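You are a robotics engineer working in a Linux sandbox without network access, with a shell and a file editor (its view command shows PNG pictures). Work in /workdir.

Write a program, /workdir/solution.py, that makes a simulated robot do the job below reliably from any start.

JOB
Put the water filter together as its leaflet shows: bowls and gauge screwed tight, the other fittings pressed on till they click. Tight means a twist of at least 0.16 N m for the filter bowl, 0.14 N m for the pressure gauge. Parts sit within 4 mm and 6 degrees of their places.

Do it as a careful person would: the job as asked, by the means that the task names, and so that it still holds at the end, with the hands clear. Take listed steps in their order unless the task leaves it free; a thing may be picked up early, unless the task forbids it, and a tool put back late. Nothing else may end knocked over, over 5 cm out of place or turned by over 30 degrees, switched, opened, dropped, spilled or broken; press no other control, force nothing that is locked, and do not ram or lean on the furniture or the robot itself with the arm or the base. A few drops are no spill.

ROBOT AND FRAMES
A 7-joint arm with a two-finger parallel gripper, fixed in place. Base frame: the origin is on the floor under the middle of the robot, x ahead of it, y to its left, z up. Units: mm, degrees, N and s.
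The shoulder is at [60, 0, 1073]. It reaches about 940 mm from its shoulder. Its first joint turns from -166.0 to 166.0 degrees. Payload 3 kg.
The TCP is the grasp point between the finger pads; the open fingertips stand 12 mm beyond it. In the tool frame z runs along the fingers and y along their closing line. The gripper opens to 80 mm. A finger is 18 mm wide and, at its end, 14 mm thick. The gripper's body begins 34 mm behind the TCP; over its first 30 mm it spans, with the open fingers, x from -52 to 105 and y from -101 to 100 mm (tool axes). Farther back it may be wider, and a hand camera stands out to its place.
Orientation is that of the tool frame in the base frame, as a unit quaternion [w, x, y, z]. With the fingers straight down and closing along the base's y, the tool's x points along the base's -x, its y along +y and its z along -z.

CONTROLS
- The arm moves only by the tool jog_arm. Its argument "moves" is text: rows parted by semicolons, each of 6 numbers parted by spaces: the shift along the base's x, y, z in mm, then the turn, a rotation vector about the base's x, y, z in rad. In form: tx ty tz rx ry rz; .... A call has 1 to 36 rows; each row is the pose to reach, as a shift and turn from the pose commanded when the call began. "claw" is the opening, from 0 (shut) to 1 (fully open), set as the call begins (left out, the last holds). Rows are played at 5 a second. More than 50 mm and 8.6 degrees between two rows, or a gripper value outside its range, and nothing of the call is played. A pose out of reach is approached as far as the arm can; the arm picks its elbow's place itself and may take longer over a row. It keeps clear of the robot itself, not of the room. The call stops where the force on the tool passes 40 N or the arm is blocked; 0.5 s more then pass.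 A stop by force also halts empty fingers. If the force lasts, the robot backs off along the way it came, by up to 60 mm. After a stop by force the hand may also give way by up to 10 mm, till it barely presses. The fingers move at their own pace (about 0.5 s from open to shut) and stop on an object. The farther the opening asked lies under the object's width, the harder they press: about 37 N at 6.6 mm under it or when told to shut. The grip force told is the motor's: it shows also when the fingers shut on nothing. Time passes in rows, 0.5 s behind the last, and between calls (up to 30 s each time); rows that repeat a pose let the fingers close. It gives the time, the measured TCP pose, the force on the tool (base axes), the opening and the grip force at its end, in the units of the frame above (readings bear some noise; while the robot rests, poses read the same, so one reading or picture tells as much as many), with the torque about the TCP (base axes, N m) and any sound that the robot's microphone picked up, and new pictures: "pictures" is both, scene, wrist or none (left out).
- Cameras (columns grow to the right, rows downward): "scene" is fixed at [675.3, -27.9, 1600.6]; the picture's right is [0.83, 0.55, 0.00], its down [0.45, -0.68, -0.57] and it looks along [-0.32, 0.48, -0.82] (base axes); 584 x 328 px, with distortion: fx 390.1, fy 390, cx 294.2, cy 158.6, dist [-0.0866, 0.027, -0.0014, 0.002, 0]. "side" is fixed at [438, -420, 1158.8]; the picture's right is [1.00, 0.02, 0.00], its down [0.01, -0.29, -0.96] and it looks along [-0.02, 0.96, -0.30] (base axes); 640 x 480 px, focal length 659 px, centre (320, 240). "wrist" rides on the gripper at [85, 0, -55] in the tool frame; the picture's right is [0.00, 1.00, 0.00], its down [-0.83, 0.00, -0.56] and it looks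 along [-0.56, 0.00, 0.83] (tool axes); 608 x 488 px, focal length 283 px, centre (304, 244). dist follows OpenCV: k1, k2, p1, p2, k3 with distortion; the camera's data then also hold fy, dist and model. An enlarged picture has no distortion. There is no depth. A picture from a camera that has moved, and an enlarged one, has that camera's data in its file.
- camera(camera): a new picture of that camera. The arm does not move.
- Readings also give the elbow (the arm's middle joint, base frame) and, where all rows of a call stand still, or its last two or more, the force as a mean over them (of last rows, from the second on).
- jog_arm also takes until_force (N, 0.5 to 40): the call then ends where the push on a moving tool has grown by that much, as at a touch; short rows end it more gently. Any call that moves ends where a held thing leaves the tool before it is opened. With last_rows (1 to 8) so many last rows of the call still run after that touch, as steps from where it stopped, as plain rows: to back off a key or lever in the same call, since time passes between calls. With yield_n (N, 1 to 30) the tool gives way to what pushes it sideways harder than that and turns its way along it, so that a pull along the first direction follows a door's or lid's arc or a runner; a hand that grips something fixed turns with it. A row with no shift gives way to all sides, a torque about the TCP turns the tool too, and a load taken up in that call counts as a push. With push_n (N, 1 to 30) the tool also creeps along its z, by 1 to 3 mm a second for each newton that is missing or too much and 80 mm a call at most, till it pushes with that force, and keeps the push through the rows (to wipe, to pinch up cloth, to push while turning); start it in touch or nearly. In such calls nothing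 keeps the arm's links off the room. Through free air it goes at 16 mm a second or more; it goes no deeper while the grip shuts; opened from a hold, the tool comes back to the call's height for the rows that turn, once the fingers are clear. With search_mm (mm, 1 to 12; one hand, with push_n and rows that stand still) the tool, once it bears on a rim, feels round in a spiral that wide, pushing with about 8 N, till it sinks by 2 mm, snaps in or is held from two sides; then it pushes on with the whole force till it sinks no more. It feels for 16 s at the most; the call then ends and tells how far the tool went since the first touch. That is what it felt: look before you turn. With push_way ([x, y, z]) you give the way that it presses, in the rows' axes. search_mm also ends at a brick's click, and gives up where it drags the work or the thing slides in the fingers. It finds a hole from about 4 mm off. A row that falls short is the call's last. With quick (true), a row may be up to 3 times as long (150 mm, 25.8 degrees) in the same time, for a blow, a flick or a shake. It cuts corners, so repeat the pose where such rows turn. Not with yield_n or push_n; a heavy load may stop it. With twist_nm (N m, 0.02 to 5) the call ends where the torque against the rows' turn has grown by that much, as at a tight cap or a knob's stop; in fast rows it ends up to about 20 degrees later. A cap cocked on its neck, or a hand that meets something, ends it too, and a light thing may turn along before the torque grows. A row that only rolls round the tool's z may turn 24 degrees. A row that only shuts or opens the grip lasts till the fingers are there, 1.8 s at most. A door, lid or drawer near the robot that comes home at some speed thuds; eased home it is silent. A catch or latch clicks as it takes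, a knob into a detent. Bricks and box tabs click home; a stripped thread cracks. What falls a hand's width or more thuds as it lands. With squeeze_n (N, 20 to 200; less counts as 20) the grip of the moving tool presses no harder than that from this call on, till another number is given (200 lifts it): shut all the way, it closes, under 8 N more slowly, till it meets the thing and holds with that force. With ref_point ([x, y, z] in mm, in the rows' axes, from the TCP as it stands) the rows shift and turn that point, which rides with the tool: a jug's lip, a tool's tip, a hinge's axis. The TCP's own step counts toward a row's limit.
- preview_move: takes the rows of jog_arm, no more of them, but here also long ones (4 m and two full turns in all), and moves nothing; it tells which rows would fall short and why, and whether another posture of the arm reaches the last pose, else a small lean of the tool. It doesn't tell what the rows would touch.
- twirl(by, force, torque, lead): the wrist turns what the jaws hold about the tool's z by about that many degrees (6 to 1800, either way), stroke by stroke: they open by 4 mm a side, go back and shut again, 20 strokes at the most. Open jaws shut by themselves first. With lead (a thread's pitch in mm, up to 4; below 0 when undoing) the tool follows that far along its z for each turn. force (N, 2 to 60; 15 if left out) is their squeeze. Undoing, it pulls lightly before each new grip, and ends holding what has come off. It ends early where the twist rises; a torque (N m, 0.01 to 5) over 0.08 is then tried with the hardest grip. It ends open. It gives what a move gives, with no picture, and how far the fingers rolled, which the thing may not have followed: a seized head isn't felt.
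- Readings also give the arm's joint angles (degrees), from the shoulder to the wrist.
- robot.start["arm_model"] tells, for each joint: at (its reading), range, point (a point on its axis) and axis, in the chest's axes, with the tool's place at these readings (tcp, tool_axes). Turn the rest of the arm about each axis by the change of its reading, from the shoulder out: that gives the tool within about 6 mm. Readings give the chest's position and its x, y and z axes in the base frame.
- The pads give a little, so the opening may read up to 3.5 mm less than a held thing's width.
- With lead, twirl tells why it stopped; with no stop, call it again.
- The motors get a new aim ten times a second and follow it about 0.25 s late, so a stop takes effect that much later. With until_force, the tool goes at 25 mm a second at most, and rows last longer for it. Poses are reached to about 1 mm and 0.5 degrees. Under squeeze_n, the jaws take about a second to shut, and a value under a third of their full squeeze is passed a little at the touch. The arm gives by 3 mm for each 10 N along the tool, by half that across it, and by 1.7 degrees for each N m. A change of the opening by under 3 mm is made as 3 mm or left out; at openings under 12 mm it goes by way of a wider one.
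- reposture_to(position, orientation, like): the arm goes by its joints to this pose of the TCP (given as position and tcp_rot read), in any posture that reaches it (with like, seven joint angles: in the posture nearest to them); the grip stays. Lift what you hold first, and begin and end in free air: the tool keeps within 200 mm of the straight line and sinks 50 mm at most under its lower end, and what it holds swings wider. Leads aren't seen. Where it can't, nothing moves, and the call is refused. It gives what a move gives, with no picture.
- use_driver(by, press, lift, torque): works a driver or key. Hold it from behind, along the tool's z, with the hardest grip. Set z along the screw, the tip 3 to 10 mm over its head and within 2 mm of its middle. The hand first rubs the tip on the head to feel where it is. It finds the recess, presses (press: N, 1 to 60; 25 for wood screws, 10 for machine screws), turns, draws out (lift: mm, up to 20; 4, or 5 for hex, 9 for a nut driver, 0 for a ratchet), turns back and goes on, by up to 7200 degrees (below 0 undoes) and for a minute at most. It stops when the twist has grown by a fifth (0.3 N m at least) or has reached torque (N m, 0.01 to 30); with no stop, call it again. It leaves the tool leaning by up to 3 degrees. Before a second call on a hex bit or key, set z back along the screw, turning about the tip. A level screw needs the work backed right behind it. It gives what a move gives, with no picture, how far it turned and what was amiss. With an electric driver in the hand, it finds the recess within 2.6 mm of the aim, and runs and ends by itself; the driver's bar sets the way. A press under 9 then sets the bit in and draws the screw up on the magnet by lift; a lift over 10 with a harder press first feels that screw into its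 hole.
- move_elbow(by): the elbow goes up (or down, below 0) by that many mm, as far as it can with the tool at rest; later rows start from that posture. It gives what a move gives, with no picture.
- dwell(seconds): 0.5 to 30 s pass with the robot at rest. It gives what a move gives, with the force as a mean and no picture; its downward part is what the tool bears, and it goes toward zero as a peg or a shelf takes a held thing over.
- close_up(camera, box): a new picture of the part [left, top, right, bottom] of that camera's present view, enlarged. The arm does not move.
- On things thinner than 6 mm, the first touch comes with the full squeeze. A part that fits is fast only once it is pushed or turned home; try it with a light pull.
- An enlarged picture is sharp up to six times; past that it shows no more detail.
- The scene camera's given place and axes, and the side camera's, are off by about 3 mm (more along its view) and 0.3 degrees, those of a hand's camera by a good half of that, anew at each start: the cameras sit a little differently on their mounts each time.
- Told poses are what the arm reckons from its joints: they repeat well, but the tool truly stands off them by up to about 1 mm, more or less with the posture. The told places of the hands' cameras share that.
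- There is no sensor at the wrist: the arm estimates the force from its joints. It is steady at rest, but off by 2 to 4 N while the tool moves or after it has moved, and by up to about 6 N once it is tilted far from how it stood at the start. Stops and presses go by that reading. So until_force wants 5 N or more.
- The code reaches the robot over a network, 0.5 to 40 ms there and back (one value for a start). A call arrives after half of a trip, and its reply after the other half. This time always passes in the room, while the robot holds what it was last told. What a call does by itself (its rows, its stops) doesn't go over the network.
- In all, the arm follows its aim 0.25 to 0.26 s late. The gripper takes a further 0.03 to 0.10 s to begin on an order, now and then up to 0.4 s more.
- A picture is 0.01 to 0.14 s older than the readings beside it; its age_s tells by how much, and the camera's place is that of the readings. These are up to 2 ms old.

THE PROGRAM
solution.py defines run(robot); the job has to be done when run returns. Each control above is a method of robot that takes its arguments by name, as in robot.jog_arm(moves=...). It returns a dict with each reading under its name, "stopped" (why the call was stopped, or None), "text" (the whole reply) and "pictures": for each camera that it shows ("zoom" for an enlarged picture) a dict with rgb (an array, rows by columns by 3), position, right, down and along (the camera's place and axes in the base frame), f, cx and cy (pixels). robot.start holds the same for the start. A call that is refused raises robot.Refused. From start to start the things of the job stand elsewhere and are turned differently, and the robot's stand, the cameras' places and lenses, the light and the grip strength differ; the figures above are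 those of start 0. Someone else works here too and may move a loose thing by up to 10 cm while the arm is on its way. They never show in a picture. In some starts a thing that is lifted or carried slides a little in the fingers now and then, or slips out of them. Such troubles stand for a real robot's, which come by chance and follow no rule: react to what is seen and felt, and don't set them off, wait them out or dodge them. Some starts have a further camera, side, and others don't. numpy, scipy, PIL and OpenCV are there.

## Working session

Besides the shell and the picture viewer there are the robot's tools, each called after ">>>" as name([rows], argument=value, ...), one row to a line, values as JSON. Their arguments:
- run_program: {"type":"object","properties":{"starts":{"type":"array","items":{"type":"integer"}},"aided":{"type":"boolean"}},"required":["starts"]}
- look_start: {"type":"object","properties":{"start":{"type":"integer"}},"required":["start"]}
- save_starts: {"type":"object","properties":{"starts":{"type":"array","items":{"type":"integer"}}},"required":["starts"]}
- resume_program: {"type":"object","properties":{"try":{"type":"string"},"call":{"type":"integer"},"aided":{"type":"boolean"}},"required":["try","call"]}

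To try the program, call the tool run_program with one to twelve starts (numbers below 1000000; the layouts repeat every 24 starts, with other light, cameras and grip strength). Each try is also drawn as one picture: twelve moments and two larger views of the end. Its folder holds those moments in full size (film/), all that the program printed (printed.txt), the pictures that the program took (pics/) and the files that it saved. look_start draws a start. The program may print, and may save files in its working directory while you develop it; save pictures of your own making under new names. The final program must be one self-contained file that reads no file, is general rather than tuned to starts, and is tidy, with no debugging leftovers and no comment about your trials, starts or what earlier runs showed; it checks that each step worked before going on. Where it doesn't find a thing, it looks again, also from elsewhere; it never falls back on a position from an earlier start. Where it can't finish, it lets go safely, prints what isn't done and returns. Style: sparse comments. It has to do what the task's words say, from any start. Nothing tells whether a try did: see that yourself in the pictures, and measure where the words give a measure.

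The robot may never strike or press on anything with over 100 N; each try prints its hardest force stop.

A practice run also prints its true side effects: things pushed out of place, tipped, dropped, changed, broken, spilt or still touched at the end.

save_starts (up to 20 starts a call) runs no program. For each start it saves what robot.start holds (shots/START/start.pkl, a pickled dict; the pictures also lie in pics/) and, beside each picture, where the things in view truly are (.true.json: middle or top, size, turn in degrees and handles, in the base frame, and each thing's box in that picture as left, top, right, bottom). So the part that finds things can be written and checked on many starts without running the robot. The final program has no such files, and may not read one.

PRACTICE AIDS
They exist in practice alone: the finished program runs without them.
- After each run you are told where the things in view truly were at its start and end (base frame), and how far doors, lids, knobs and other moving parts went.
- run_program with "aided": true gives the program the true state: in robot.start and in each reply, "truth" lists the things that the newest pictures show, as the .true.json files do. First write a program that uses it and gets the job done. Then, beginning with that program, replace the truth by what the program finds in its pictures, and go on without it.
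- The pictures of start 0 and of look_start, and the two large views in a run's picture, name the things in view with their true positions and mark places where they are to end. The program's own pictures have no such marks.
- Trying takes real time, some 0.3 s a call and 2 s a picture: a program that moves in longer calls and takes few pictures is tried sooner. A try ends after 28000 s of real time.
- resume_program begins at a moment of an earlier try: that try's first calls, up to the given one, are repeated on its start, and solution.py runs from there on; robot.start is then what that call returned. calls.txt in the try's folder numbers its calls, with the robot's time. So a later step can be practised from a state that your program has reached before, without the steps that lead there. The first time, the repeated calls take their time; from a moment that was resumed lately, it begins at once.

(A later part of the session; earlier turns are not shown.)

```bash
cd /workdir && ls && wc -l prog/*.py && cat build.sh && cat prog/a_geo.py prog/b_things.py
```

```text
__pycache__
an.py
build.sh
col.py
dev
geo1.py
geo2.py
h.py
hold.py
ih.py
inc.py
lay.py
lg.sh
lk.py
m.py
mk.sh
mont.py
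pd.py
pd2.py
pics
prog
prog_v1
ps.py
pt.py
pv.py
pv2.py
resume.py
runs
shots
sl.py
solution.py
src
st.py
start0
t1.py
t10.py
t11.py
t12.py
t13.py
t14.py
t15.py
t2.py
t3.py
t4.py
t5.py
t6.py
t7.py
t8.py
t9.py
tmp
tr.sh
vt.py
why.py
wv.py
  148 prog/a_geo.py
  198 prog/b_things.py
  320 prog/c_vision.py
   53 prog/d_arm.py
  208 prog/e_plan.py
  114 prog/f_hand.py
  260 prog/g_world.py
  306 prog/h_job.py
 1607 total
#!/bin/bash
# build.sh [dev files...]: concatenates prog/*.py (and dev files) into solution.py
cd /workdir
python3 - "$@" <<'PY'
import sys,glob
parts=[open(f).read().strip('\n') for f in sorted(glob.glob('prog/*.py'))+sys.argv[1:]]
open('solution.py','w').write('\n\n\n'.join(parts)+'\n')
PY
python3 -m py_compile solution.py
"""Puts the water filter together, finding everything with the wrist camera.

Lengths are in mm. A pose is a 4x4 matrix; a part's frame lies in the middle of
its open end, with z along its axis.
"""
from contextlib import suppress
from dataclasses import dataclass, field, replace
from functools import cached_property

import cv2
import numpy as np
from scipy.ndimage import maximum_filter1d
from scipy.spatial.transform import Rotation, Slerp

TABLE = 730.0
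X, Y, Z = np.eye(3)
inv = np.linalg.inv
norm = np.linalg.norm


class Trouble(Exception):
    """Something went otherwise than planned."""


# ---------------------------------------------------------------- geometry

def unit(v):
    return v / (norm(v, axis=-1, keepdims=True) + 1e-12)


def rotation(vector):
    return Rotation.from_rotvec(vector).as_matrix()


def rotvec(R):
    return Rotation.from_matrix(R).as_rotvec()


def pose(R, p):
    R, p = np.asarray(R, float), np.asarray(p, float)
    T = np.zeros(np.broadcast_shapes(R.shape[:-2], p.shape[:-1]) + (4, 4))
    T[..., :3, :3], T[..., :3, 3], T[..., 3, 3] = R, p, 1
    return T


def shift(x=0.0, y=0.0, z=0.0):
    return pose(np.eye(3), np.stack(np.broadcast_arrays(x, y, z), -1))


def turn(axis, degrees):
    return pose(rotation(np.radians(degrees)[..., None] * axis), np.zeros(3))


def apply(T, points):
    return np.asarray(points, float) @ np.swapaxes(T[..., :3, :3], -1, -2) + (
        T[:3, 3] if T.ndim == 2 else T[..., None, :3, 3])


def angle(a, b):
    return np.degrees(np.arccos(np.clip(np.sum(unit(a) * unit(b), -1), -1, 1)))


def heading(v):
    return np.degrees(np.arctan2(v[1], v[0]))


def apart(A, B):
    """The distance and the angle between poses."""
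    return (norm(A[..., :3, 3] - B[..., :3, 3], axis=-1),
            np.degrees(norm(rotvec(A[..., :3, :3] @ np.swapaxes(B[..., :3, :3], -1, -2)), axis=-1)))


def tool_pose(reading):
    w, x, y, z = reading["tcp_rot"]
    return pose(Rotation.from_quat([x, y, z, w]).as_matrix(), reading["position"])


DOWN = turn(Y, 180)


@dataclass(eq=False)
class Solid:
    """A box, or a cylinder along its z."""
    frame: np.ndarray
    half: np.ndarray
    is_round: bool = False
    colour: str = None
    rims: bool = True

    def moved(self, T):
        return Solid(T @ self.frame, self.half, self.is_round, self.colour, self.rims)

    def entry(self, origins, ways):
        """How far along each ray the solid begins; inf for a miss."""
        R = inv(self.frame[:3, :3]).T
        o, d = (origins - self.frame[:3, 3]) @ R / self.half, ways @ R / self.half + 1e-12
        o, d = np.broadcast_arrays(o, d)
        near, far = (-np.sign(d) - o) / d, (np.sign(d) - o) / d
        if self.is_round:
            a, b, c = ((u[..., :2] * v[..., :2]).sum(-1) for u, v in ((d, d), (o, d), (o, o)))
            square = b * b - a * (c - 1)
            root = np.sqrt(np.abs(square)) * np.sign(square)
            near[..., :2], far[..., :2] = ((-b - root) / a)[..., None], ((-b + root) / a)[..., None]
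        near, far = near.max(-1), far.min(-1)
        return np.where((near < far) & (far > 0), near, np.inf)

    def surface(self, step):
        sides = [np.linspace(-1, 1, int(2 * h / step) + 2) for h in self.half]
        grid = np.stack(np.meshgrid(*sides), -1).reshape(-1, 3)
        grid = grid[np.abs(grid).max(1) > 0.999]
        if self.is_round:
            grid[:, :2] = unit(grid[:, :2]) * np.abs(grid[:, :2]).max(1, keepdims=True)
        return apply(self.frame, grid * self.half)


def rod(radius, start, end, colour=None, rims=True):
    start, end = np.array(start, float), np.array(end, float)
    z = unit(end - start)
    x = unit(np.cross(z, X if abs(z[1]) > 0.9 else Y))
    frame = pose(np.stack([x, np.cross(z, x), z], 1), (start + end) / 2)
    return Solid(frame, np.array([radius, radius, norm(end - start) / 2]), True, colour, rims)


def post(radius, low, high, colour=None, x=0, y=0):
    return rod(radius, (x, y, low), (x, y, high), colour)


def block(low, high):
    low, high = np.array(low, float), np.array(high, float)
    return Solid(shift(*(low + high) / 2), np.abs(high - low) / 2)


def skin(solids, step):
    """Points on the outside of the solids."""
    points = np.concatenate([solid.surface(step) for solid in solids])
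    for solid in solids:
        depth = solid.half * ([0.7, 0.7, 1] if solid.is_round else 1) - np.abs(apply(inv(solid.frame), points))
        points = points[depth.min(1) < 1]
    return points[np.unique(np.round(points / step * 2), axis=0, return_index=True)[1]]


def border(block_, colour):
    """The edges of a block's top, each as start, end, outward way and the colour inside."""
    corners = apply(block_.frame, block_.half * [(-1, -1, 1), (1, -1, 1), (1, 1, 1), (-1, 1, 1)])
    return [(a, b, unit(np.cross(b - a, block_.frame[:3, 2])), colour)
            for a, b in zip(corners, np.roll(corners, -1, 0))]


# ---------------------------------------------------------------- the things

@dataclass(eq=False)
class Kind:
    """A thing's shape. It is spotted by its marks, foremost the first, or `top` when upright."""
    name: str
    marks: list
    details: list = field(default_factory=list)
    rests: list = field(default_factory=lambda: [UPRIGHT])
    edges: list = field(default_factory=list)
    count: int = 1
    is_round: bool = False
    reversible: bool = False
    slack: float = 3.0
    sure: float = 0.4
    headings: int = 24
    grips: list = field(default_factory=list)
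    top: Solid = None

    @property
    def solids(self):
        return self.marks + self.details

    @cached_property
    def middle(self):
        spans = [apply(solid.frame, [-solid.half, solid.half]) for solid in self.solids]
        return (np.min(spans, (0, 1)) + np.max(spans, (0, 1))) / 2

    @property
    def is_squat(self):
        return self.middle[2] < 20

    @cached_property
    def skin(self):
        return skin(self.solids, 8)

    @cached_property
    def tumbles(self):
        """Poses at any tilt and height, as on top of other things."""
        tilts = range(0, 91 if self.reversible else 181, 30 if self.is_squat or not self.is_round else 15)
        tilted = [turn(Y, tilt) @ turn(Z, spin) for tilt in tilts
                  for spin in ((0,) if self.is_round or tilt % 180 == 0 else (0, 90, 180, 270))]
        return [shift(z=lift - apply(T, self.skin)[:, 2].min()) @ T for T in tilted for lift in (0, 16, 32, 48)]

    @cached_property
    def symmetries(self):
        if not self.is_round:
            return UPRIGHT[None]
        spins = turn(Z, np.arange(24) * 15)
        flip = shift(*2 * self.middle) @ DOWN
        return np.concatenate([spins, flip @ spins]) if self.reversible else spins


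@dataclass(eq=False)
class Grip:
    """A spot to close the fingers on, along the frame's y."""
    frame: np.ndarray
    width: float
    cost: float = 0.0
    exact: bool = True


@dataclass(eq=False)
class Thing:
    kind: Kind
    pose: np.ndarray
    seat: "Seat" = None
    turned: float = 0.0
    doubts: int = 0

    @property
    def solids(self):
        return [solid.moved(self.pose) for solid in self.kind.solids]

    @property
    def middle(self):
        return apply(self.pose, self.kind.middle)

    def trouble(self, what):
        self.doubts += 1
        return Trouble(f"the {self.kind.name} {what}")


UPRIGHT = np.eye(4)


def round_part(name, radius, height, marks, details, levels, count=1, reversible=False):
    rests = [UPRIGHT, shift(z=radius) @ turn(Y, 90)] + [shift(z=height) @ DOWN] * (not reversible)
    grips = [Grip(shift(z=level), 2 * radius, 0.4 * rank) for rank, level in enumerate(levels)]
    return Kind(name, marks, details, rests, count=count, is_round=True, reversible=reversible, grips=grips)


def cartridge(name, colour):
    return round_part(name, 19, 95, [post(19, 0, 95, colour)], [], (79, 85, 68, 48), reversible=True)


def fitting(name, radius, height, colour):
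    details = [post(radius - 1.5, height - 1.5, height, colour), BORE]
    return round_part(name, radius, height, [post(radius, 0, height - 1.5, colour)], details,
                      (height - 8, height - 11, 5))


BORE = post(6.5, -0.2, 0.2, "dark")
SEAL = round_part("seal", 15, 12, [post(15, 0, 12, "red")], [], (11.5, 13.5, 6), count=3, reversible=True)
SEDIMENT = cartridge("sediment cartridge", "white")
CARBON = cartridge("carbon cartridge", "black")
CERAMIC = cartridge("ceramic cartridge", "orange")
BOWL = round_part("filter bowl", 28.5, 132, [post(29, 0, 18, "blue"), post(28.2, 18, 132, "clear")], [],
                  (119, 124, 105, 66, 30, 10), count=3)
BOWL.top = post(28.2, 131, 132, "clear")
GAUGE = round_part("pressure gauge", 15, 28, [post(13, 27.8, 28.3, "white"), post(15, 0, 24, "black")],
                   [post(15.1, 24, 26.5), BORE], (17, 21, 14, 6))
KNOB = fitting("tap knob", 15, 24, "green")
CAP = fitting("drain cap", 11, 20, "red")
ELBOW = Kind("inlet elbow", [post(12, 0, 30.5, "blue"), rod(5, (11, 0, 24), (26, 0, 24), "blue")],
             [post(10.5, 30.5, 32, "blue")],
             [shift(z=12) @ turn(Y, 17) @ turn(X, side) for side in (90, -90)] + [UPRIGHT],
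             grips=[Grip(turn(Z, skew) @ shift(7, 0, 21) @ turn(Z, side), 38, exact=not skew)
                    for skew in (0, 17, -17) for side in (90, -90)]
             + [Grip(shift(z=16) @ turn(X, side) @ turn(Z, flip), 32, 0.5, exact=False)
                for side in (90, -90) for flip in (0, 180)])
ARCH = [(0, 0, 115), (3.4, 0, 128), (12.5, 0, 137), (25, 0, 140.5),
        (40, 0, 140.5), (52.5, 0, 137), (61.6, 0, 128), (65, 0, 115)]
SPOUT = Kind("spout",
             [post(12, 27.5, 28.5, "steel")] + [rod(5.2, a, b, "steel", rims=False) for a, b in zip(ARCH, ARCH[1:])],
             [post(12, 0, 27.5, "mirror"), rod(5.2, (0, 0, 28.5), ARCH[0], "mirror", rims=False),
              rod(5.2, ARCH[-1], (65, 0, 96), "mirror", rims=False)],
             [shift(z=11.5)] + [shift(z=12) @ turn(X, side) for side in (93, -93)],
             headings=72,
             grips=[Grip(shift(x, 0, level) @ turn(Z, way + side), 10.4, exact=not way)
                    for x, level, way in ((4, 125, 0), (0, 60, 90)) for side in (0, 180)])
HOLDER = Kind("spout holder", [], [block((-30, -33, 0), (85, 33, 11)), post(6, 11, 25)])

DECK, NECK, FRONT_ROW, BACK_ROW = 32.0, 48.0, -42.0, 26.0
STUBS = {"green": 52, "red": 0, "blue": -104, "black": -52, "white": 104}
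POSTS = {"white": -85, "black": 0, "orange": 85}
BASE = Kind("filter base",
            [post(16.4, DECK, DECK + 0.5, colour, x, FRONT_ROW) for colour, x in STUBS.items()]
            + [post(24.25, DECK, NECK - 1.5, "white", x, BACK_ROW) for x in POSTS.values()],
            [post(6.2, DECK, DECK + 14, None, x, FRONT_ROW) for x in STUBS.values()]
            + [post(6.5, DECK, 80, None, x, BACK_ROW) for x in POSTS.values()]
            + [block((-127, -67, 0), (127, 67, DECK))],
            edges=[edge for colour, x in POSTS.items()
                   for edge in border(block((x - 20, -16.2, DECK), (x + 20, -7.2, DECK + 0.5)), colour)],
            slack=6, headings=90,
            grips=[Grip(shift(0, BACK_ROW, NECK - 1) @ turn(Z, side), 48.5) for side in (0, 180)])


@dataclass(eq=False)
class Seat:
    """A part's place on the base. It meets its post `lead_in` above that, its thread `thread` above."""
    kind: Kind
    place: np.ndarray
    lead_in: float
    thread: float = 0.0
    turns: float = 0.0
    clicks: bool = False


def front_seat(kind, colour, heading=0, **how):
    return Seat(kind, shift(STUBS[colour], FRONT_ROW, DECK) @ turn(Z, heading), 14, **how)


STEPS = [
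    [Seat(SEAL, shift(x, BACK_ROW, NECK), 32) for x in POSTS.values()],
    [Seat(kind, shift(x, BACK_ROW, NECK + 12), 20) for kind, x in zip((SEDIMENT, CARBON, CERAMIC), POSTS.values())],
    [Seat(BOWL, shift(x, BACK_ROW, DECK), 16, thread=8, turns=2) for x in sorted(POSTS.values(), key=abs)],
    [front_seat(GAUGE, "black", thread=6, turns=3)],
    [front_seat(CAP, "red", clicks=True)],
    [front_seat(KNOB, "green", clicks=True), front_seat(ELBOW, "blue", 180, clicks=True)],
    [front_seat(SPOUT, "white", clicks=True)],
]
SEATS = [seat for step in STEPS for seat in step]
PARTS = [CERAMIC, SEDIMENT, CARBON, BOWL, SEAL, KNOB, CAP, ELBOW, GAUGE, SPOUT]

LEAN = shift(z=5) @ turn(X, 61)
LEAFLET = Kind("leaflet", [Solid(LEAN @ shift(195, 12, -1), np.array([10, 10, 1]), colour="white")],
               [block((-210, 0, -3), (210, 297, 0)).moved(LEAN), block((-210, 20, 0), (210, 193, 25))],
               edges=[edge for k, edge in enumerate(border(block((-210, 0, -3), (210, 90, 0)).moved(LEAN), "white"))
                      if k != 2],
               count=2, slack=7, sure=0.65, headings=180)
LIDS = [Kind("jar lid", [post(27.5, 0, 16, colour)], count=8, is_round=True) for colour in ("red", "yellow")]


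def fingers(opening):
    """Solids that cover the two fingers, in the tool's frame."""
    pad = block((-9, 0, -7), (9, 14, 12))
    shank = block((-10.5, -7, -12), (10.5, 7, 10)).moved(shift(y=13, z=-13) @ turn(X, 35))
    root = block((-11, 8, -34), (11, 27, -18))
    return [solid.moved(turn(Z, side) @ shift(y=opening / 2)) for side in (0, 180) for solid in (pad, shank, root)]


HAND = [block((-21, -102, -55), (21, 102, -34)), block((-26, -102, -78), (26, 102, -55)),
        block((-31, -96, -105), (31, 96, -78)), block((-52, -17, -82), (-29, 17, -40)),
        block((-15, -15, -12), (15, 15, 12)).moved(shift(93, 0, -66) @ turn(Y, -34)),
        rod(7, (30, 0, -93), (84, 0, -71)), post(45, -165, -105), block((-40, -90, -146), (40, -30, -106))]
```

```bash
cd /workdir && cat prog/d_arm.py prog/e_plan.py
```

```text
# ---------------------------------------------------------------- the arm

class Arm:
    """The arm's kinematics, for many postures (in rad) at once."""

    def __init__(self, start):
        model = start["arm_model"]
        self.at = np.radians(model["at"])
        self.low, self.high = np.radians(model["range"]).T + np.radians([[4], [-4]])
        self.low[3] = np.radians(38)
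        self.axes = unit(np.array(model["axis"], float))
        self.points = np.array(model["point"], float) + start["chest position"]
        self.shoulder = self.points[1]
        self.mishaps = []
        self.tool = np.eye(4)
        self.tool = inv(self.forward(np.radians([start["joint angles"]]))[0][0]) @ tool_pose(start)

    def forward(self, q):
        """The tool's poses, and the joints' points and axes."""
        R, t = np.tile(np.eye(3), (len(q), 1, 1)), np.zeros((len(q), 3))
        points, axes = [], []
        for point, axis, change in zip(self.points, self.axes, (q - self.at).T[..., None, None]):
            points.append(R @ point + t)
            axes.append(R @ axis)
            K = np.cross(np.eye(3), axis)
            R = R @ (np.eye(3) + np.sin(change) * K + (1 - np.cos(change)) * (K @ K))
            t = points[-1] - R @ point
        return pose(R, t) @ self.tool, np.stack(points, 1), np.stack(axes, 1)

    def postures(self, tools):
        """Elbow-up postures for these tool poses, and which of them get there."""
        wrist = tools[:, :3, 3] - 207 * tools[:, :3, 2] - self.shoulder
        q = np.tile(np.radians([0, 20, 0, 110, 0, 50, 0]), (len(tools), 1))
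        q[:, 0] = np.arctan2(wrist[:, 1], wrist[:, 0])
        R = (inv(self.forward(q)[0]) @ tools)[:, :3, :3]
        middle = (self.low[6] + self.high[6]) / 2
        roll = np.arctan2(R[:, 1, 0] - R[:, 0, 1], R[:, 0, 0] + R[:, 1, 1])
        q[:, 6] = (roll - middle + np.pi) % (2 * np.pi) - np.pi + middle
        for _ in range(12):
            now, points, axes = self.forward(q)
            off = np.cross(now[:, :3, :3], tools[:, :3, :3], axis=1).sum(2) / 2
            miss = np.hstack([(tools[:, :3, 3] - now[:, :3, 3]) / 300, off])
            J = np.concatenate([np.cross(axes, now[:, None, :3, 3] - points) / 300, axes], 2)
            J[:, 2] = 0
            move = (J @ np.linalg.solve(J.transpose(0, 2, 1) @ J + 1e-3 * np.eye(6), miss[..., None]))[..., 0]
            q = np.clip(q + move / np.maximum(1, 1.5 * np.abs(move).max(1, keepdims=True)), self.low, self.high)
        return q, norm(miss, axis=1) < 0.004

    def strain(self, q):
        """A cost for joints near their limits and for a wrist that is nearly straight."""
        room = np.degrees(np.minimum(q - self.low, self.high - q))
        return (2 * np.clip(1 - room / [20, 20, 20, 25, 20, 20, 25], 0, 1) ** 2).sum(1) + (
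            np.clip(np.degrees(np.abs(q[:, 4])) / 45 - 1, 0, 2) ** 2)
# ---------------------------------------------------------------- planning

FINGER_SKIN = skin(fingers(2), 7)
HAND_SKIN = np.concatenate([skin(HAND, 14), skin([post(55, -260, -165)], 28)])
LINK_SKIN = 70 * unit(np.array([(x, y, z) for x in (-1, 0, 1) for y in (-1, 0, 1) for z in (-1, 0)], float))
GAP = 10
TILTS = np.arange(-24, 24) * 7.5


def finger_skin(opening):
    return FINGER_SKIN + np.sign(FINGER_SKIN) * Y * (np.asarray(opening)[..., None, None] / 2 - 1)


def cloud(poses, points):
    """Points under each of the poses, as x, y and z of shape (poses, points)."""
    poses = np.float32(poses)
    return np.moveaxis(poses[:, :3, :3] @ np.float32(points).swapaxes(-1, -2) + poses[:, :3, 3:], 1, 0)


class Relief:
    """The solids seen from above, grown by margins of 1.5, 3, 4.5, 7.5, 12 and 18 mm."""
    CELL = 1.5

    def __init__(self, solids):
        spans = np.array([s.frame[:2, 3] + np.outer((-1, 1), np.abs(s.frame[:2, :3]) @ s.half) for s in solids])
        self.corner = np.float32(spans.min((0, 1)) - 25)
        self.size = ((spans.max((0, 1)) + 25 - self.corner) / self.CELL).astype(int).tolist()
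        top = np.zeros(self.size, np.float32)
        for solid, ((i, j), (k, m)) in zip(solids, ((spans - self.corner) / self.CELL).astype(int)):
            spots = self.corner + (np.moveaxis(np.mgrid[i:k + 1, j:m + 1], 0, -1) + 0.5) * self.CELL
            heights = 2000 - solid.entry(np.insert(spots, 2, 2000, -1), -Z)
            top[i:k + 1, j:m + 1] = np.maximum(top[i:k + 1, j:m + 1], heights)
        self.layers = []
        for cells in (1, 1, 1, 2, 3, 4):
            disc = np.uint8(np.hypot(*np.ogrid[-cells:cells + 1, -cells:cells + 1]) < cells + 0.3)
            top = cv2.dilate(top, disc) + 0.6 * cells * self.CELL
            self.layers.append(top)

    def cells(self, points):
        i, j = (np.clip((points[k] - self.corner[k]) / self.CELL, 0, self.size[k] - 1).astype(np.int32) for k in (0, 1))
        return i * self.size[1] + j

    def margins(self, points):
        """How many of the margins each row of a cloud keeps."""
        cells, kept = self.cells(points), np.full(len(points[2]), len(self.layers))
        close = points[2] <= self.layers[-1].take(cells)
        rows, cells, heights = close.nonzero()[0], cells[close], points[2][close]
        for count, layer in reversed(list(enumerate(self.layers))):
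            kept[rows[heights <= layer.take(cells)]] = count
        return kept

    def rise(self, points):
        """How far each row of a cloud has to rise to keep the widest margin."""
        return (np.maximum(self.layers[-1].take(self.cells(points)), TABLE) - points[2]).max(-1)


@dataclass(eq=False)
class Move:
    """A thing is taken at `source` and let go at `target`, to end at `rest`; `grasp` is the tool in its frame.

    The goal is "seat", "stub" or "table". With no grip the thing is dragged.
    """
    thing: Thing
    seat: Seat
    goal: str
    rest: np.ndarray
    source: np.ndarray
    target: np.ndarray
    grasp: np.ndarray
    grip: Grip
    cost: float


class Planner:
    """Chooses how to take and place the things of one kind, coming from above."""

    def __init__(self, arm, kind, held=None):
        self.arm, self.kind, self.held = arm, kind, held
        series = [(grip, grip.frame @ turn(Y, TILTS) @ DOWN @ shift(z=-back),
                   grip.cost + (back > 3) * (0.5 if grip.width < 45 else 2))
                  for grip in kind.grips for back in (3, 7)]
        if held:
            series.append((held.grip, held.grasp @ turn(Y, TILTS), 0))
        choices = [(grip, grasp, cost) for grip, grasps, cost in series for grasp in grasps]
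        self.grips, self.grasps, self.prior = map(np.array, zip(*choices))
        self.widths = np.array([grip.width for grip in self.grips])

    def costs(self, tools, openings, T, relief, among=True):
        """The cost of each tool pose at the thing that stands at T, and the postures."""
        lean, slope = angle(tools[..., :3, 2], -Z), np.abs(90 - angle(tools[..., :3, 1], Z))
        openings = np.broadcast_to(openings, lean.shape)
        live = np.nonzero((lean < 92) & (slope < 20) & among)
        cost, q = np.full(lean.shape, np.inf), np.zeros(lean.shape + (7,))
        own = Relief(Thing(self.kind, T).solids)
        for batch in np.array_split(np.transpose(live), len(live[0]) // 200 + 1):
            batch = tuple(batch.T)
            cost[batch] = self.crowding(tools[batch], openings[batch], relief, own)
        live = cost < np.inf
        q[live], reached = self.arm.postures(tools[live])
        joints = self.arm.forward(q[live])[1]
        links = np.concatenate([joints[:, 4:5] + share * (joints[:, 3:4] - joints[:, 4:5]) + LINK_SKIN
                                for share in (0, 0.2, 0.4)], 1)
        cost[live] += np.where(reached & (relief.rise(links.transpose(2, 0, 1)) < 0), self.arm.strain(q[live]), np.inf)
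        for mishap in self.arm.mishaps:
            cost += 2 * ((norm(tools[..., :2, 3] - mishap[:2, 3], axis=-1) < 25)
                         & (np.abs(tools[..., :3, :3] - mishap[:3, :3]).max((-1, -2)) < 0.2))
        return cost + (lean / 45) ** 2 + (slope / 10) ** 2, q

    @staticmethod
    def crowding(tools, openings, relief, own):
        tips = cloud(tools, finger_skin(openings))
        cost = np.array([np.inf, 6, 2, 0.7, 0.2, 0, 0])[relief.margins(tips)]
        cost[(own.margins(tips) == 0) | (tips[2].min(1) < TABLE + 1.5)] = np.inf
        free = cost < np.inf
        body = cloud(tools[free], HAND_SKIN)
        cost[free] += (np.array([np.inf, np.inf, np.inf, 3, 1, 0.3, 0])[relief.margins(body)]
                       + np.array([np.inf, np.inf, 2, 0.5, 0, 0, 0])[own.margins(body)]
                       + np.interp(body[2].min(1) - TABLE, (4, 15), (2, 0), left=np.inf))
        return cost

    def options(self, T, relief, among=True):
        """For each grasp of the thing at T its least cost, and the equivalent pose that has it."""
        poses = T @ self.kind.symmetries
        cost = self.costs(poses[:, None] @ self.grasps, self.widths + GAP, T, relief, among)[0]
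        return cost.min(0), poses[cost.argmin(0)]

    def ease(self, T, relief):
        """The cost of the best grasp of the thing at T."""
        cost = (self.options(T, relief, self.prior < 0.1)[0] + self.prior).min()
        return cost if cost < 2 else (self.options(T, relief)[0] + self.prior).min()

    def askew(self, cost, poses):
        """The options when a squat thing may also be left leaning a little, to right itself."""
        index, steps = np.arange(len(cost)), np.arange(-3, 4)[:, None]
        other = index - index % len(TILTS) + (index + steps) % len(TILTS)
        total = cost[other] + np.array([4, 1, 0.5, 0])[3 - np.abs(steps)]
        other = other[total.argmin(0), index]
        return total.min(0), poses[other] @ self.grasps[other] @ inv(self.grasps)

    def move(self, thing, seat, goal, relief, stops=(), straight=True):
        """The first move of the cheapest way to the goal, straight or by some of the stops (name, pose)."""
        if self.held:
            take, sources = np.full(len(self.grasps), np.inf), np.broadcast_to(thing.pose, self.grasps.shape)
            take[-len(TILTS) // 2] = 0
        else:
            take, sources = self.options(thing.pose, relief)
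        exact = np.array([grip.exact for grip in self.grips])
        finish, targets = self.options(goal, relief, exact & (bool(stops) | (take < np.inf)))
        finish += (angle((targets @ self.grasps)[:, :3, 2], -Z) / 35) ** 2
        ways = [(finish if straight else finish + np.inf, targets, ("seat" if seat else "table", goal))]
        if stops:
            leave = [self.options(T, relief) for _, T in stops]
            arrive = [self.askew(*option) if name == "table" and self.kind.is_squat else option
                      for (name, _), option in zip(stops, leave)]
            leave_cost, arrive_cost = (np.array([cost for cost, _ in side]) for side in (leave, arrive))
            onward = finish if straight else np.minimum(finish, 20)
            for _ in range(4):
                through = arrive_cost + (leave_cost + self.prior + onward).min(1, keepdims=True) + 3
                onward = np.minimum(onward, through.min(0))
            ways += zip(through, (poses for _, poses in arrive), stops)
        total = take + self.prior + np.array([way[0] for way in ways])
        way, k = np.unravel_index(total.argmin(), total.shape)
        return Move(thing, seat, *ways[way][2], sources[k], ways[way][1][k], self.grasps[k], self.grips[k],
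                    total[way, k])

    def drag(self, thing, relief, ahead, allowed):
        """The best stroke of the fingertips on top of a thing to where it can be taken among the things `ahead`."""
        points = apply(thing.pose, skin(self.kind.solids, 3))
        top = points[points[:, 2] > points[:, 2].max() - 1.5].mean(0)
        top[2] = points[:, 2].max() + 3
        tools = (turn(Z, np.arange(24) * 15)[:, None] @ turn(Y, np.arange(-3, 4) * 15) @ DOWN).reshape(-1, 4, 4)
        tools = shift(*top) @ tools @ shift(9 * np.sign(tools[:, 2, 0].round(2)), 0, -12)
        best = Move(thing, None, "table", *[None] * 5, np.inf)
        for way in turn(Z, np.arange(24) * 15)[:, :3, 0]:
            starts = shift(*-5 * way) @ tools
            cost = self.costs(starts, 0, thing.pose, relief)[0]
            for distance in range(15, 200, 15):
                step = shift(*distance * way)
                T = step @ thing.pose
                if not allowed(T) or not relief.margins(cloud(shift(z=[4]) @ T, self.kind.skin))[0]:
                    break
                cost = np.maximum(cost, self.costs(step @ starts, 0, T, relief, cost < np.inf)[0])
                total = cost.min() + distance / 20
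                if total >= best.cost:
                    break
                total += self.ease(T, ahead)
                if total < best.cost:
                    best = Move(thing, None, "table", T, thing.pose, T, inv(thing.pose) @ starts[cost.argmin()], None,
                                total)
        return best

    def stroke(self, T, depth, relief):
        """The best grasp for screwing the thing at T down: cost, first tool pose, degrees and width."""
        step = 7.5
        tools = (T @ turn(Z, -np.arange(48) * step))[:, None] @ self.grasps
        steep = angle(self.grasps[:, :3, 2], -Z) < 50
        (high, q), (low, _) = (self.costs(level @ tools, self.widths + GAP, level @ T, relief, steep)
                               for level in shift(z=[0, -depth]))
        cost = worst = np.maximum(high, low) + self.prior
        best = (np.inf, None, 0, 0)
        for n in range(1, 17):
            wraps = np.abs(np.roll(q[..., 6], -n, 0) - np.roll(q[..., 6], 1 - n, 0)) > 1
            worst = np.maximum(worst, np.where(wraps, np.inf, np.roll(cost, -n, 0)))
            first, k = np.unravel_index(worst.argmin(), worst.shape)
            total = worst[first, k] + 20 / n
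            if total < best[0]:
                best = (total, tools[first, k], n * step, self.widths[k])
        return best
```

```bash
cd /workdir && cat prog/f_hand.py prog/g_world.py
```

```text
# ---------------------------------------------------------------- moving and looking

def paced(path, mm, degrees):
    """Poses along a path, no farther apart than that."""
    path = np.array(path)
    far, turned = apart(path[1:], path[:-1])
    along = np.r_[0, np.cumsum(np.maximum(far / mm, turned / degrees) + 1e-6)]
    marks = np.linspace(0, along[-1], int(along[-1] + 1.99))[1:]
    return list(pose(Slerp(along, Rotation.from_matrix(path[:, :3, :3]))(marks).as_matrix(),
                     np.stack([np.interp(marks, along, path[:, k, 3]) for k in range(3)], 1)))


class Hand:
    def __init__(self, robot):
        self.robot, self.reading, self.arm = robot, robot.start, Arm(robot.start)
        self.aim, self.offset, self.gain, self.heard = self.pose, np.zeros(3), np.ones(3), ""

    @property
    def pose(self):
        return tool_pose(self.reading)

    @property
    def width(self):
        return self.reading["width"]

    def call(self, control, **arguments):
        try:
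            self.reading = {**self.reading, **getattr(self.robot, control)(**arguments)}
        except self.robot.Refused as refusal:
            raise Trouble(f"refused: {refusal}") from None
        self.heard += "".join(line for line in self.reading["text"].splitlines() if "heard" in line)
        return self.reading["stopped"]

    def play(self, poses, **options):
        """Goes through the poses, one a row. Tells whether a touch or twist that was asked for ended it."""
        for first in range(0, len(poses), 36):
            start, rows = self.aim, np.array(poses[first:first + 36])
            moves = np.hstack([rows[:, :3, 3] - start[:3, 3], rotvec(rows[:, :3, :3] @ start[:3, :3].T)])
            stopped = self.call("jog_arm", moves="; ".join(" ".join(f"{v:.4f}" for v in row) for row in moves),
                                **options)
            far, turned = apart(self.pose, rows[-1])
            # Under a load the arm stands off its aim and comes back to it later.
            adrift = (far > 1.2 or turned > 1) and not options.keys() & {"claw", "twist_nm"}
            self.aim = self.pose if stopped or adrift else rows[-1]
            if "push_n" in options:
                return False
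            if stopped and "asked" in stopped:
                return True
            if stopped or far > 8 or turned > 4:
                raise Trouble(stopped or "the arm fell short")
        return False

    def rise(self, mm):
        self.play(paced([self.aim, shift(z=mm) @ self.aim], 20, 7))

    def descend(self, goal, mm, force):
        """Goes across to stand over the goal, then down till a touch. Tells how high above it that was."""
        above = shift(z=self.aim[2, 3] - goal[2, 3]) @ goal
        self.play(paced([self.aim, above], 5, 2) + paced([above, goal], mm, 2), until_force=force)
        return self.pose[2, 3] - goal[2, 3]

    def stay(self, rows, **options):
        self.play([self.aim] * rows, **options)

    def open(self, opening):
        self.stay(1, claw=min(opening, 80) / 80)

    def release(self, width):
        """Opens around a fixed thing, and rocks a pad free if it has caught on that."""
        self.open(width + GAP)
        if norm(self.reading["ft_force"][:2]) > 4:
            self.open(width + GAP / 2)
            self.play(list(self.aim @ turn(X, [1.5, 3, 3, 1.5, 0, -1.5, -3, -3, -1.5, 0, 0])))
            self.open(width + GAP)

    def close(self, squeeze):
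        self.stay(4, claw=0, squeeze_n=squeeze)

    def push(self, force, rows=8, **options):
        self.stay(rows, push_n=force, push_way=[0, 0, -1], **options)

    def skin(self, load=()):
        return np.concatenate([HAND_SKIN, finger_skin(self.width), np.reshape(load, (-1, 3))])

    def travel(self, goal, relief, load=(), floor=40):
        """Goes to the goal, or as far above it as keeps off the relief and `floor` mm over the table."""
        posture = self.arm.postures(goal[None])[0][0]
        now = np.radians(self.reading["joint angles"])
        path = self.arm.forward(np.linspace(now, posture, int(np.abs(posture - now).max() / 0.02) + 2))[0]
        path[0], path[-1] = self.aim, goal
        points = cloud(path, self.skin(load))
        rise = np.maximum(relief.rise(points) + 10, TABLE + floor - points[2].min(1))
        level = maximum_filter1d(path[:, 2, 3] + np.maximum(rise, 0), 7)
        path[:, 2, 3] = np.minimum(np.maximum.accumulate(level), np.maximum.accumulate(level[::-1])[::-1])
        self.play(paced([self.aim, path[0]], 30, 7) + [path[0]] + paced(path, 40, 7))

    def look(self, box=None):
        self.stay(2, pictures="none" if box else "wrist")
        if box:
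            self.call("close_up", camera="wrist", box=box)
        picture = self.reading["pictures"]["zoom" if box else "wrist"]
        return View(picture, self.pose, self.width, self.offset, self.gain)

    def calibrate(self):
        """Takes the camera's colour cast and its true place from the open fingers."""
        self.open(80)
        view = self.look([114, 250, 494, 488])
        gain = white_gain(view, self.width)
        view.rgb *= gain
        offset, score = camera_offset(view, self.width)
        self.gain = self.gain * gain
        if score > 0.5:
            self.offset = self.offset + offset
        return score > 0.5
# ---------------------------------------------------------------- what stands where

def assembly(seats):
    """The base's shape with these seats filled."""
    return replace(BASE, details=BASE.details + [s.moved(seat.place) for seat in seats for s in seat.kind.solids])


def swivels(thing):
    """The thing's pose and, where a nozzle is all that shows its heading, two more beside it."""
    pivot = shift(*thing.pose[:3, 3])
    return pivot @ turn(Z, (0, 25, -25) if thing.kind is ELBOW else (0,)) @ inv(pivot) @ thing.pose


class World:
    """The things as last seen, and the seats that are done."""

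    def __init__(self, arm):
        self.arm, self.things, self.done = arm, [], []
        self.base = self.site = self.ground = None

    def of(self, *kinds):
        return [thing for thing in self.things if thing.kind in kinds]

    def wanted(self, kind):
        return kind.count - len(self.of(kind)) - sum(seat.kind is kind for seat in self.done)

    def solids(self, but=()):
        return [solid for thing in self.things if thing not in but for solid in thing.solids]

    def relief(self, but=(), more=()):
        return Relief([block((0, 0, 0), (1, 1, 1)), *self.solids(but), *more])

    def reach(self, spots):
        return norm(spots[..., :2] - self.arm.shoulder[:2], axis=-1)

    def inside(self, spot):
        """How far a spot lies inside the part of the table on which the things first stood."""
        return cv2.pointPolygonTest(self.ground, (float(spot[0]), float(spot[1])), True)

    def open_seats(self):
        """The seats of the leaflet's present step that may be filled next."""
        step = next(([seat for seat in step if seat not in self.done] for step in STEPS
                     if not set(step) <= set(self.done)), [])
        return [seat for seat in step if seat.kind.count == 1 or seat is step[0]]

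    def start_of(self, seat):
        return self.base.pose @ seat.place @ shift(z=seat.thread)

    def finish(self, thing):
        self.things.remove(thing)
        self.done.append(thing.seat)
        self.base.kind, self.base.doubts = assembly(self.done), 0

    def put(self, thing, T):
        if thing is self.base:
            for rider in self.things:
                if rider.seat:
                    rider.pose = T @ inv(thing.pose) @ rider.pose
        thing.pose = T

    def follow(self, thing, views):
        """Refits a thing. Tells whether the views bear it out; None if they show too little of its place."""
        others = self.solids([thing])
        if judge(thing.kind, thing.pose, views, others)[2] < 0.15:
            return None
        T, score = best_fit(thing.kind, swivels(thing), views, others, 6)
        if score < thing.kind.sure * (1 if apart(T, thing.pose)[0] > 3 else 0.5):
            return False
        self.put(thing, T)
        return True

    def hiders(self, kind, but=()):
        return self.solids([*but, *self.of(HOLDER) * (kind is SPOUT)])

    def refind(self, thing, views):
        """Searches around the place of a thing that may have shifted or tipped."""
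        found = detect(thing.kind, 1, views, self.hiders(thing.kind, [thing]), (thing.middle[:2], 130),
                       swivels(thing), tumbled=thing.doubts > 2)
        if found:
            thing.pose = found[0].pose
        return bool(found)

    def search(self, kind, views, around, tumbled=False):
        if self.wanted(kind) > 0:
            found = detect(kind, self.wanted(kind), views, self.hiders(kind), around, tumbled=tumbled)
            self.things += found
            if kind is SPOUT and found and found[0].pose[2, 2] > 0.9:
                self.things = [thing for thing in self.things if thing.kind is not HOLDER]
                self.things.append(Thing(HOLDER, found[0].pose @ inv(SPOUT.rests[0])))

    def search_seat(self, seat, views):
        """Looks whether a missing part has fallen onto its post."""
        if self.wanted(seat.kind) > 0:
            starts = self.start_of(seat) @ turn(Z, np.arange(1 if seat.kind.is_round else 12) * 30)
            T, score = best_fit(seat.kind, starts, views, self.solids(), 6, (0.7, 0.7, 4, 0.5, 0.5, 20), starts[0])
            if score > 0.55:
                self.things.append(Thing(seat.kind, starts[0] if seat.turns else T, seat))

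    def find_base(self, views):
        if self.base and self.follow(self.base, views) is not False:
            return True
        others = self.solids([thing for thing in self.things if thing.seat or thing is self.base])
        found = detect(assembly(self.done), 1, views, others, (self.arm.shoulder[:2], 1100))
        if found and self.base:
            self.put(self.base, found[0].pose)
        elif found:
            self.base = found[0]
            self.things += found
        return bool(found)

    def take_stock(self, views, held, thorough):
        """Forgets the loose things that have gone, and searches around the base for what is missing."""
        middle, first = self.base.pose[:2, 3], self.ground is None
        if first:
            self.search(LEAFLET, views, (middle + 450 * unit(middle - self.arm.shoulder[:2]), 700))
        gone = [thing for thing in self.of(*LIDS, *PARTS) if not thing.seat and thing is not held
                and (self.refind if thing.doubts else self.follow)(thing, views) is False]
        self.things = [thing for thing in self.things if thing not in gone]
        for kind in [lid for lid in LIDS if first or any(thing.kind is lid for thing in gone)] + PARTS:
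            self.search(kind, views, (middle, 520))
        if first:
            self.ground = cv2.convexHull(np.float32(
                [thing.pose[:2, 3] if thing.kind is LEAFLET else thing.middle[:2] for thing in self.things]))
        elif thorough:
            for seat in self.open_seats():
                self.search_seat(seat, views)
            for kind in PARTS:
                self.search(kind, views, (middle, 520), tumbled=True)

    def free_spots(self, thing):
        """A few spots on the table with room around them, in easy reach."""
        low, high = self.ground.min((0, 1)), self.ground.max((0, 1))
        spots = np.mgrid[low[0]:high[0]:15, low[1]:high[1]:15].reshape(2, -1).T
        inside = np.array([self.inside(spot) for spot in spots])
        spots, inside = spots[inside > 10], inside[inside > 10]
        points = np.concatenate([s.surface(15) for s in self.solids([thing]) + Thing(assembly(SEATS), self.site).solids])
        tall = np.clip((points[:, 2] - TABLE - 30) * 0.4, 0, 30)
        room = np.array([(norm(points[:, :2] - spot, axis=1) - tall).min() for spot in spots])
        merit = np.minimum(room, np.minimum(inside + 35, 80))
        merit -= 0.25 * np.maximum(0, np.abs(self.reach(spots) - 600) - 70)
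        chosen = []
        for _ in range(2):
            chosen.append(spots[merit.argmax()])
            merit[norm(spots - chosen[-1], axis=1) < 90] = -np.inf
        return chosen

    def stops(self, thing, seat, relief):
        """Poses in which a thing may be left on its way: on the table, or loosely on its stub."""
        kind = thing.kind
        rests = kind.rests[1:] if kind is SPOUT else [
            rest for rest in kind.rests if rest[2, 2] > -0.9 or thing.pose[2, 2] < -0.9]
        stops = [("table", shift(*spot, TABLE) @ turn(Z, way) @ shift(*-apply(rest, kind.middle)[:2]) @ rest)
                 for spot in self.free_spots(thing) for rest in rests
                 for way in range(0, 1 if kind.is_round and abs(rest[2, 2]) > 0.9 else 360, 30)]
        if kind is SPOUT and seat in self.open_seats():
            stops += [("stub", self.start_of(seat) @ shift(z=2) @ turn(Z, way)) for way in range(0, 360, 15)]
        return [(name, T) for name, T in stops
                if relief.margins(cloud(shift(z=[24 * (name == "stub")]) @ T, kind.skin))[0] > 3]

    def route(self, thing, seat, straight=True, held=None):
        planner, relief = Planner(self.arm, thing.kind, held), self.relief([thing])
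        move = planner.move(thing, seat, self.start_of(seat), relief, straight=straight)
        if move.cost > 5.5 and (held or planner.ease(thing.pose, relief) < np.inf):
            move = planner.move(thing, seat, self.start_of(seat), relief, self.stops(thing, seat, relief), straight)
        return move

    def set_aside(self, thing):
        seat = next(seat for seat in SEATS if seat.kind is thing.kind and seat not in self.done)
        return self.route(thing, seat, straight=False)

    def unblocking(self, cases):
        """Moves that take a part out of the hand's way to a thing at some pose, the most helpful first."""
        blockers = []
        for thing, T in cases:
            planner = Planner(self.arm, thing.kind)
            near = [other for other in self.of(*PARTS) if other is not thing and norm(other.middle - T[:3, 3]) < 250]
            if planner.ease(T, self.relief([thing, *near])) + 1 < planner.ease(T, self.relief([thing])):
                blockers += [(min(planner.ease(T, self.relief([thing, other])), 20)
                              + norm(other.middle - T[:3, 3]) / 100, other) for other in near]
        for _, other in sorted(blockers, key=lambda entry: entry[0]):
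            yield self.set_aside(other)

    def dragging(self, things):
        """Strokes that bring one of these to where it can be taken when its turn has come."""
        for thing in things:
            last = max(k for k, seat in enumerate(SEATS) if seat.kind is thing.kind)
            ahead = self.relief([thing], Thing(assembly(SEATS[:last]), self.base.pose).solids)
            planner, limit = Planner(self.arm, thing.kind), min(self.inside(thing.middle), 0)
            if planner.ease(thing.pose, ahead) == np.inf:
                yield planner.drag(thing, self.relief([thing]), ahead,
                                   lambda T: self.inside(apply(T, thing.kind.middle)) >= limit)

    def shut_in_by(self, move):
        """The loose parts that would be hard to take once this move's seat is filled."""
        loose = self.of(*PARTS)
        now, then = self.relief(loose), self.relief(loose, Thing(move.thing.kind, move.target).solids)
        for thing in loose:
            if thing is not move.thing and norm(thing.middle[:2] - move.target[:2, 3]) < 330:
                planner = Planner(self.arm, thing.kind)
                cost = planner.ease(thing.pose, then)
                if cost > 4 and cost >= planner.ease(thing.pose, now) + 1:
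                    yield thing

    def askance(self, poses):
        """By how many degrees the base's front faces away from the robot."""
        return angle(poses[..., :2, 1], poses[..., :2, 3] - self.arm.shoulder[:2])

    def hemmed_in(self, parts, site):
        """Those of the parts that are hard to take with the base at this site."""
        relief = self.relief([self.base, *self.of(*PARTS)], Thing(BASE, site).solids)
        return (part for part in parts if Planner(self.arm, part.kind).ease(part.pose, relief) > 7.5)

    def siting(self):
        """Moves toward a site at which the bare base faces the robot and leaves room to take every part."""
        base, parts = self.base, self.of(*PARTS)
        backward = bool(self.askance(base.pose) > 100)
        stuck = set(self.hemmed_in(parts, base.pose)) - set(self.hemmed_in(parts, shift(z=-100) @ base.pose))
        if not (backward or stuck):
            return
        x, y, way = np.mgrid[-140:141:20, -140:141:20, -30:31:10].reshape(3, -1)
        sites = shift(x, y) @ base.pose @ turn(Z, 180 * backward + way)
        points = cloud(sites, BASE.skin)
        covers = {part: Relief(part.solids).margins(points) < 5 for part in parts}
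        cost = (np.abs(self.reach(sites[:, :3, 3]) - 640) / 100 + np.hypot(x, y) / 200 + self.askance(sites) / 60
                + sum(covers.values()) + np.where(self.relief([base, *parts]).margins(points) < 6, np.inf, 0))
        for spout in self.of(SPOUT):
            cost += np.maximum(0, 190 - norm(sites[:, :2, 3] - spout.middle[:2], axis=1)) / 30
        for k in np.argsort(cost)[:min(400, np.isfinite(cost).sum())]:
            if not any(self.hemmed_in(stuck, sites[k])):
                self.site = sites[k]
                in_the_way = [part for part in parts if covers[part][k]]
                yield from map(self.set_aside, in_the_way)
                if not in_the_way:
                    yield Planner(self.arm, BASE).move(base, None, sites[k], self.relief([base]))
                return

    def moves(self):
        """What could be done next, in the order of preference."""
        if not self.done:
            yield from self.siting()
        self.site = self.base.pose
        due = sorted(((thing, seat) for seat in self.open_seats() for thing in self.of(seat.kind)),
                     key=lambda pair: -pair[0].pose[2, 2])
        routes = []
        for thing, seat in due:
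            routes.append(self.route(thing, seat))
            if routes[-1].cost < 1.5:
                break
        for move in sorted(routes, key=lambda move: move.cost)[:1]:
            if move.cost < np.inf and move.goal == "seat" and not move.thing.kind.is_squat:
                for thing in self.shut_in_by(move):
                    yield self.set_aside(thing)
                    yield from self.unblocking([(thing, thing.pose)])
                    yield from self.dragging([thing])
            yield move
        yield from self.unblocking([(thing, T) for thing, seat in due for T in (thing.pose, self.start_of(seat))])
        yield from self.dragging([thing for thing, _ in due])

    def next_move(self):
        return next((move for move in self.moves() if move.cost < np.inf), None)
```

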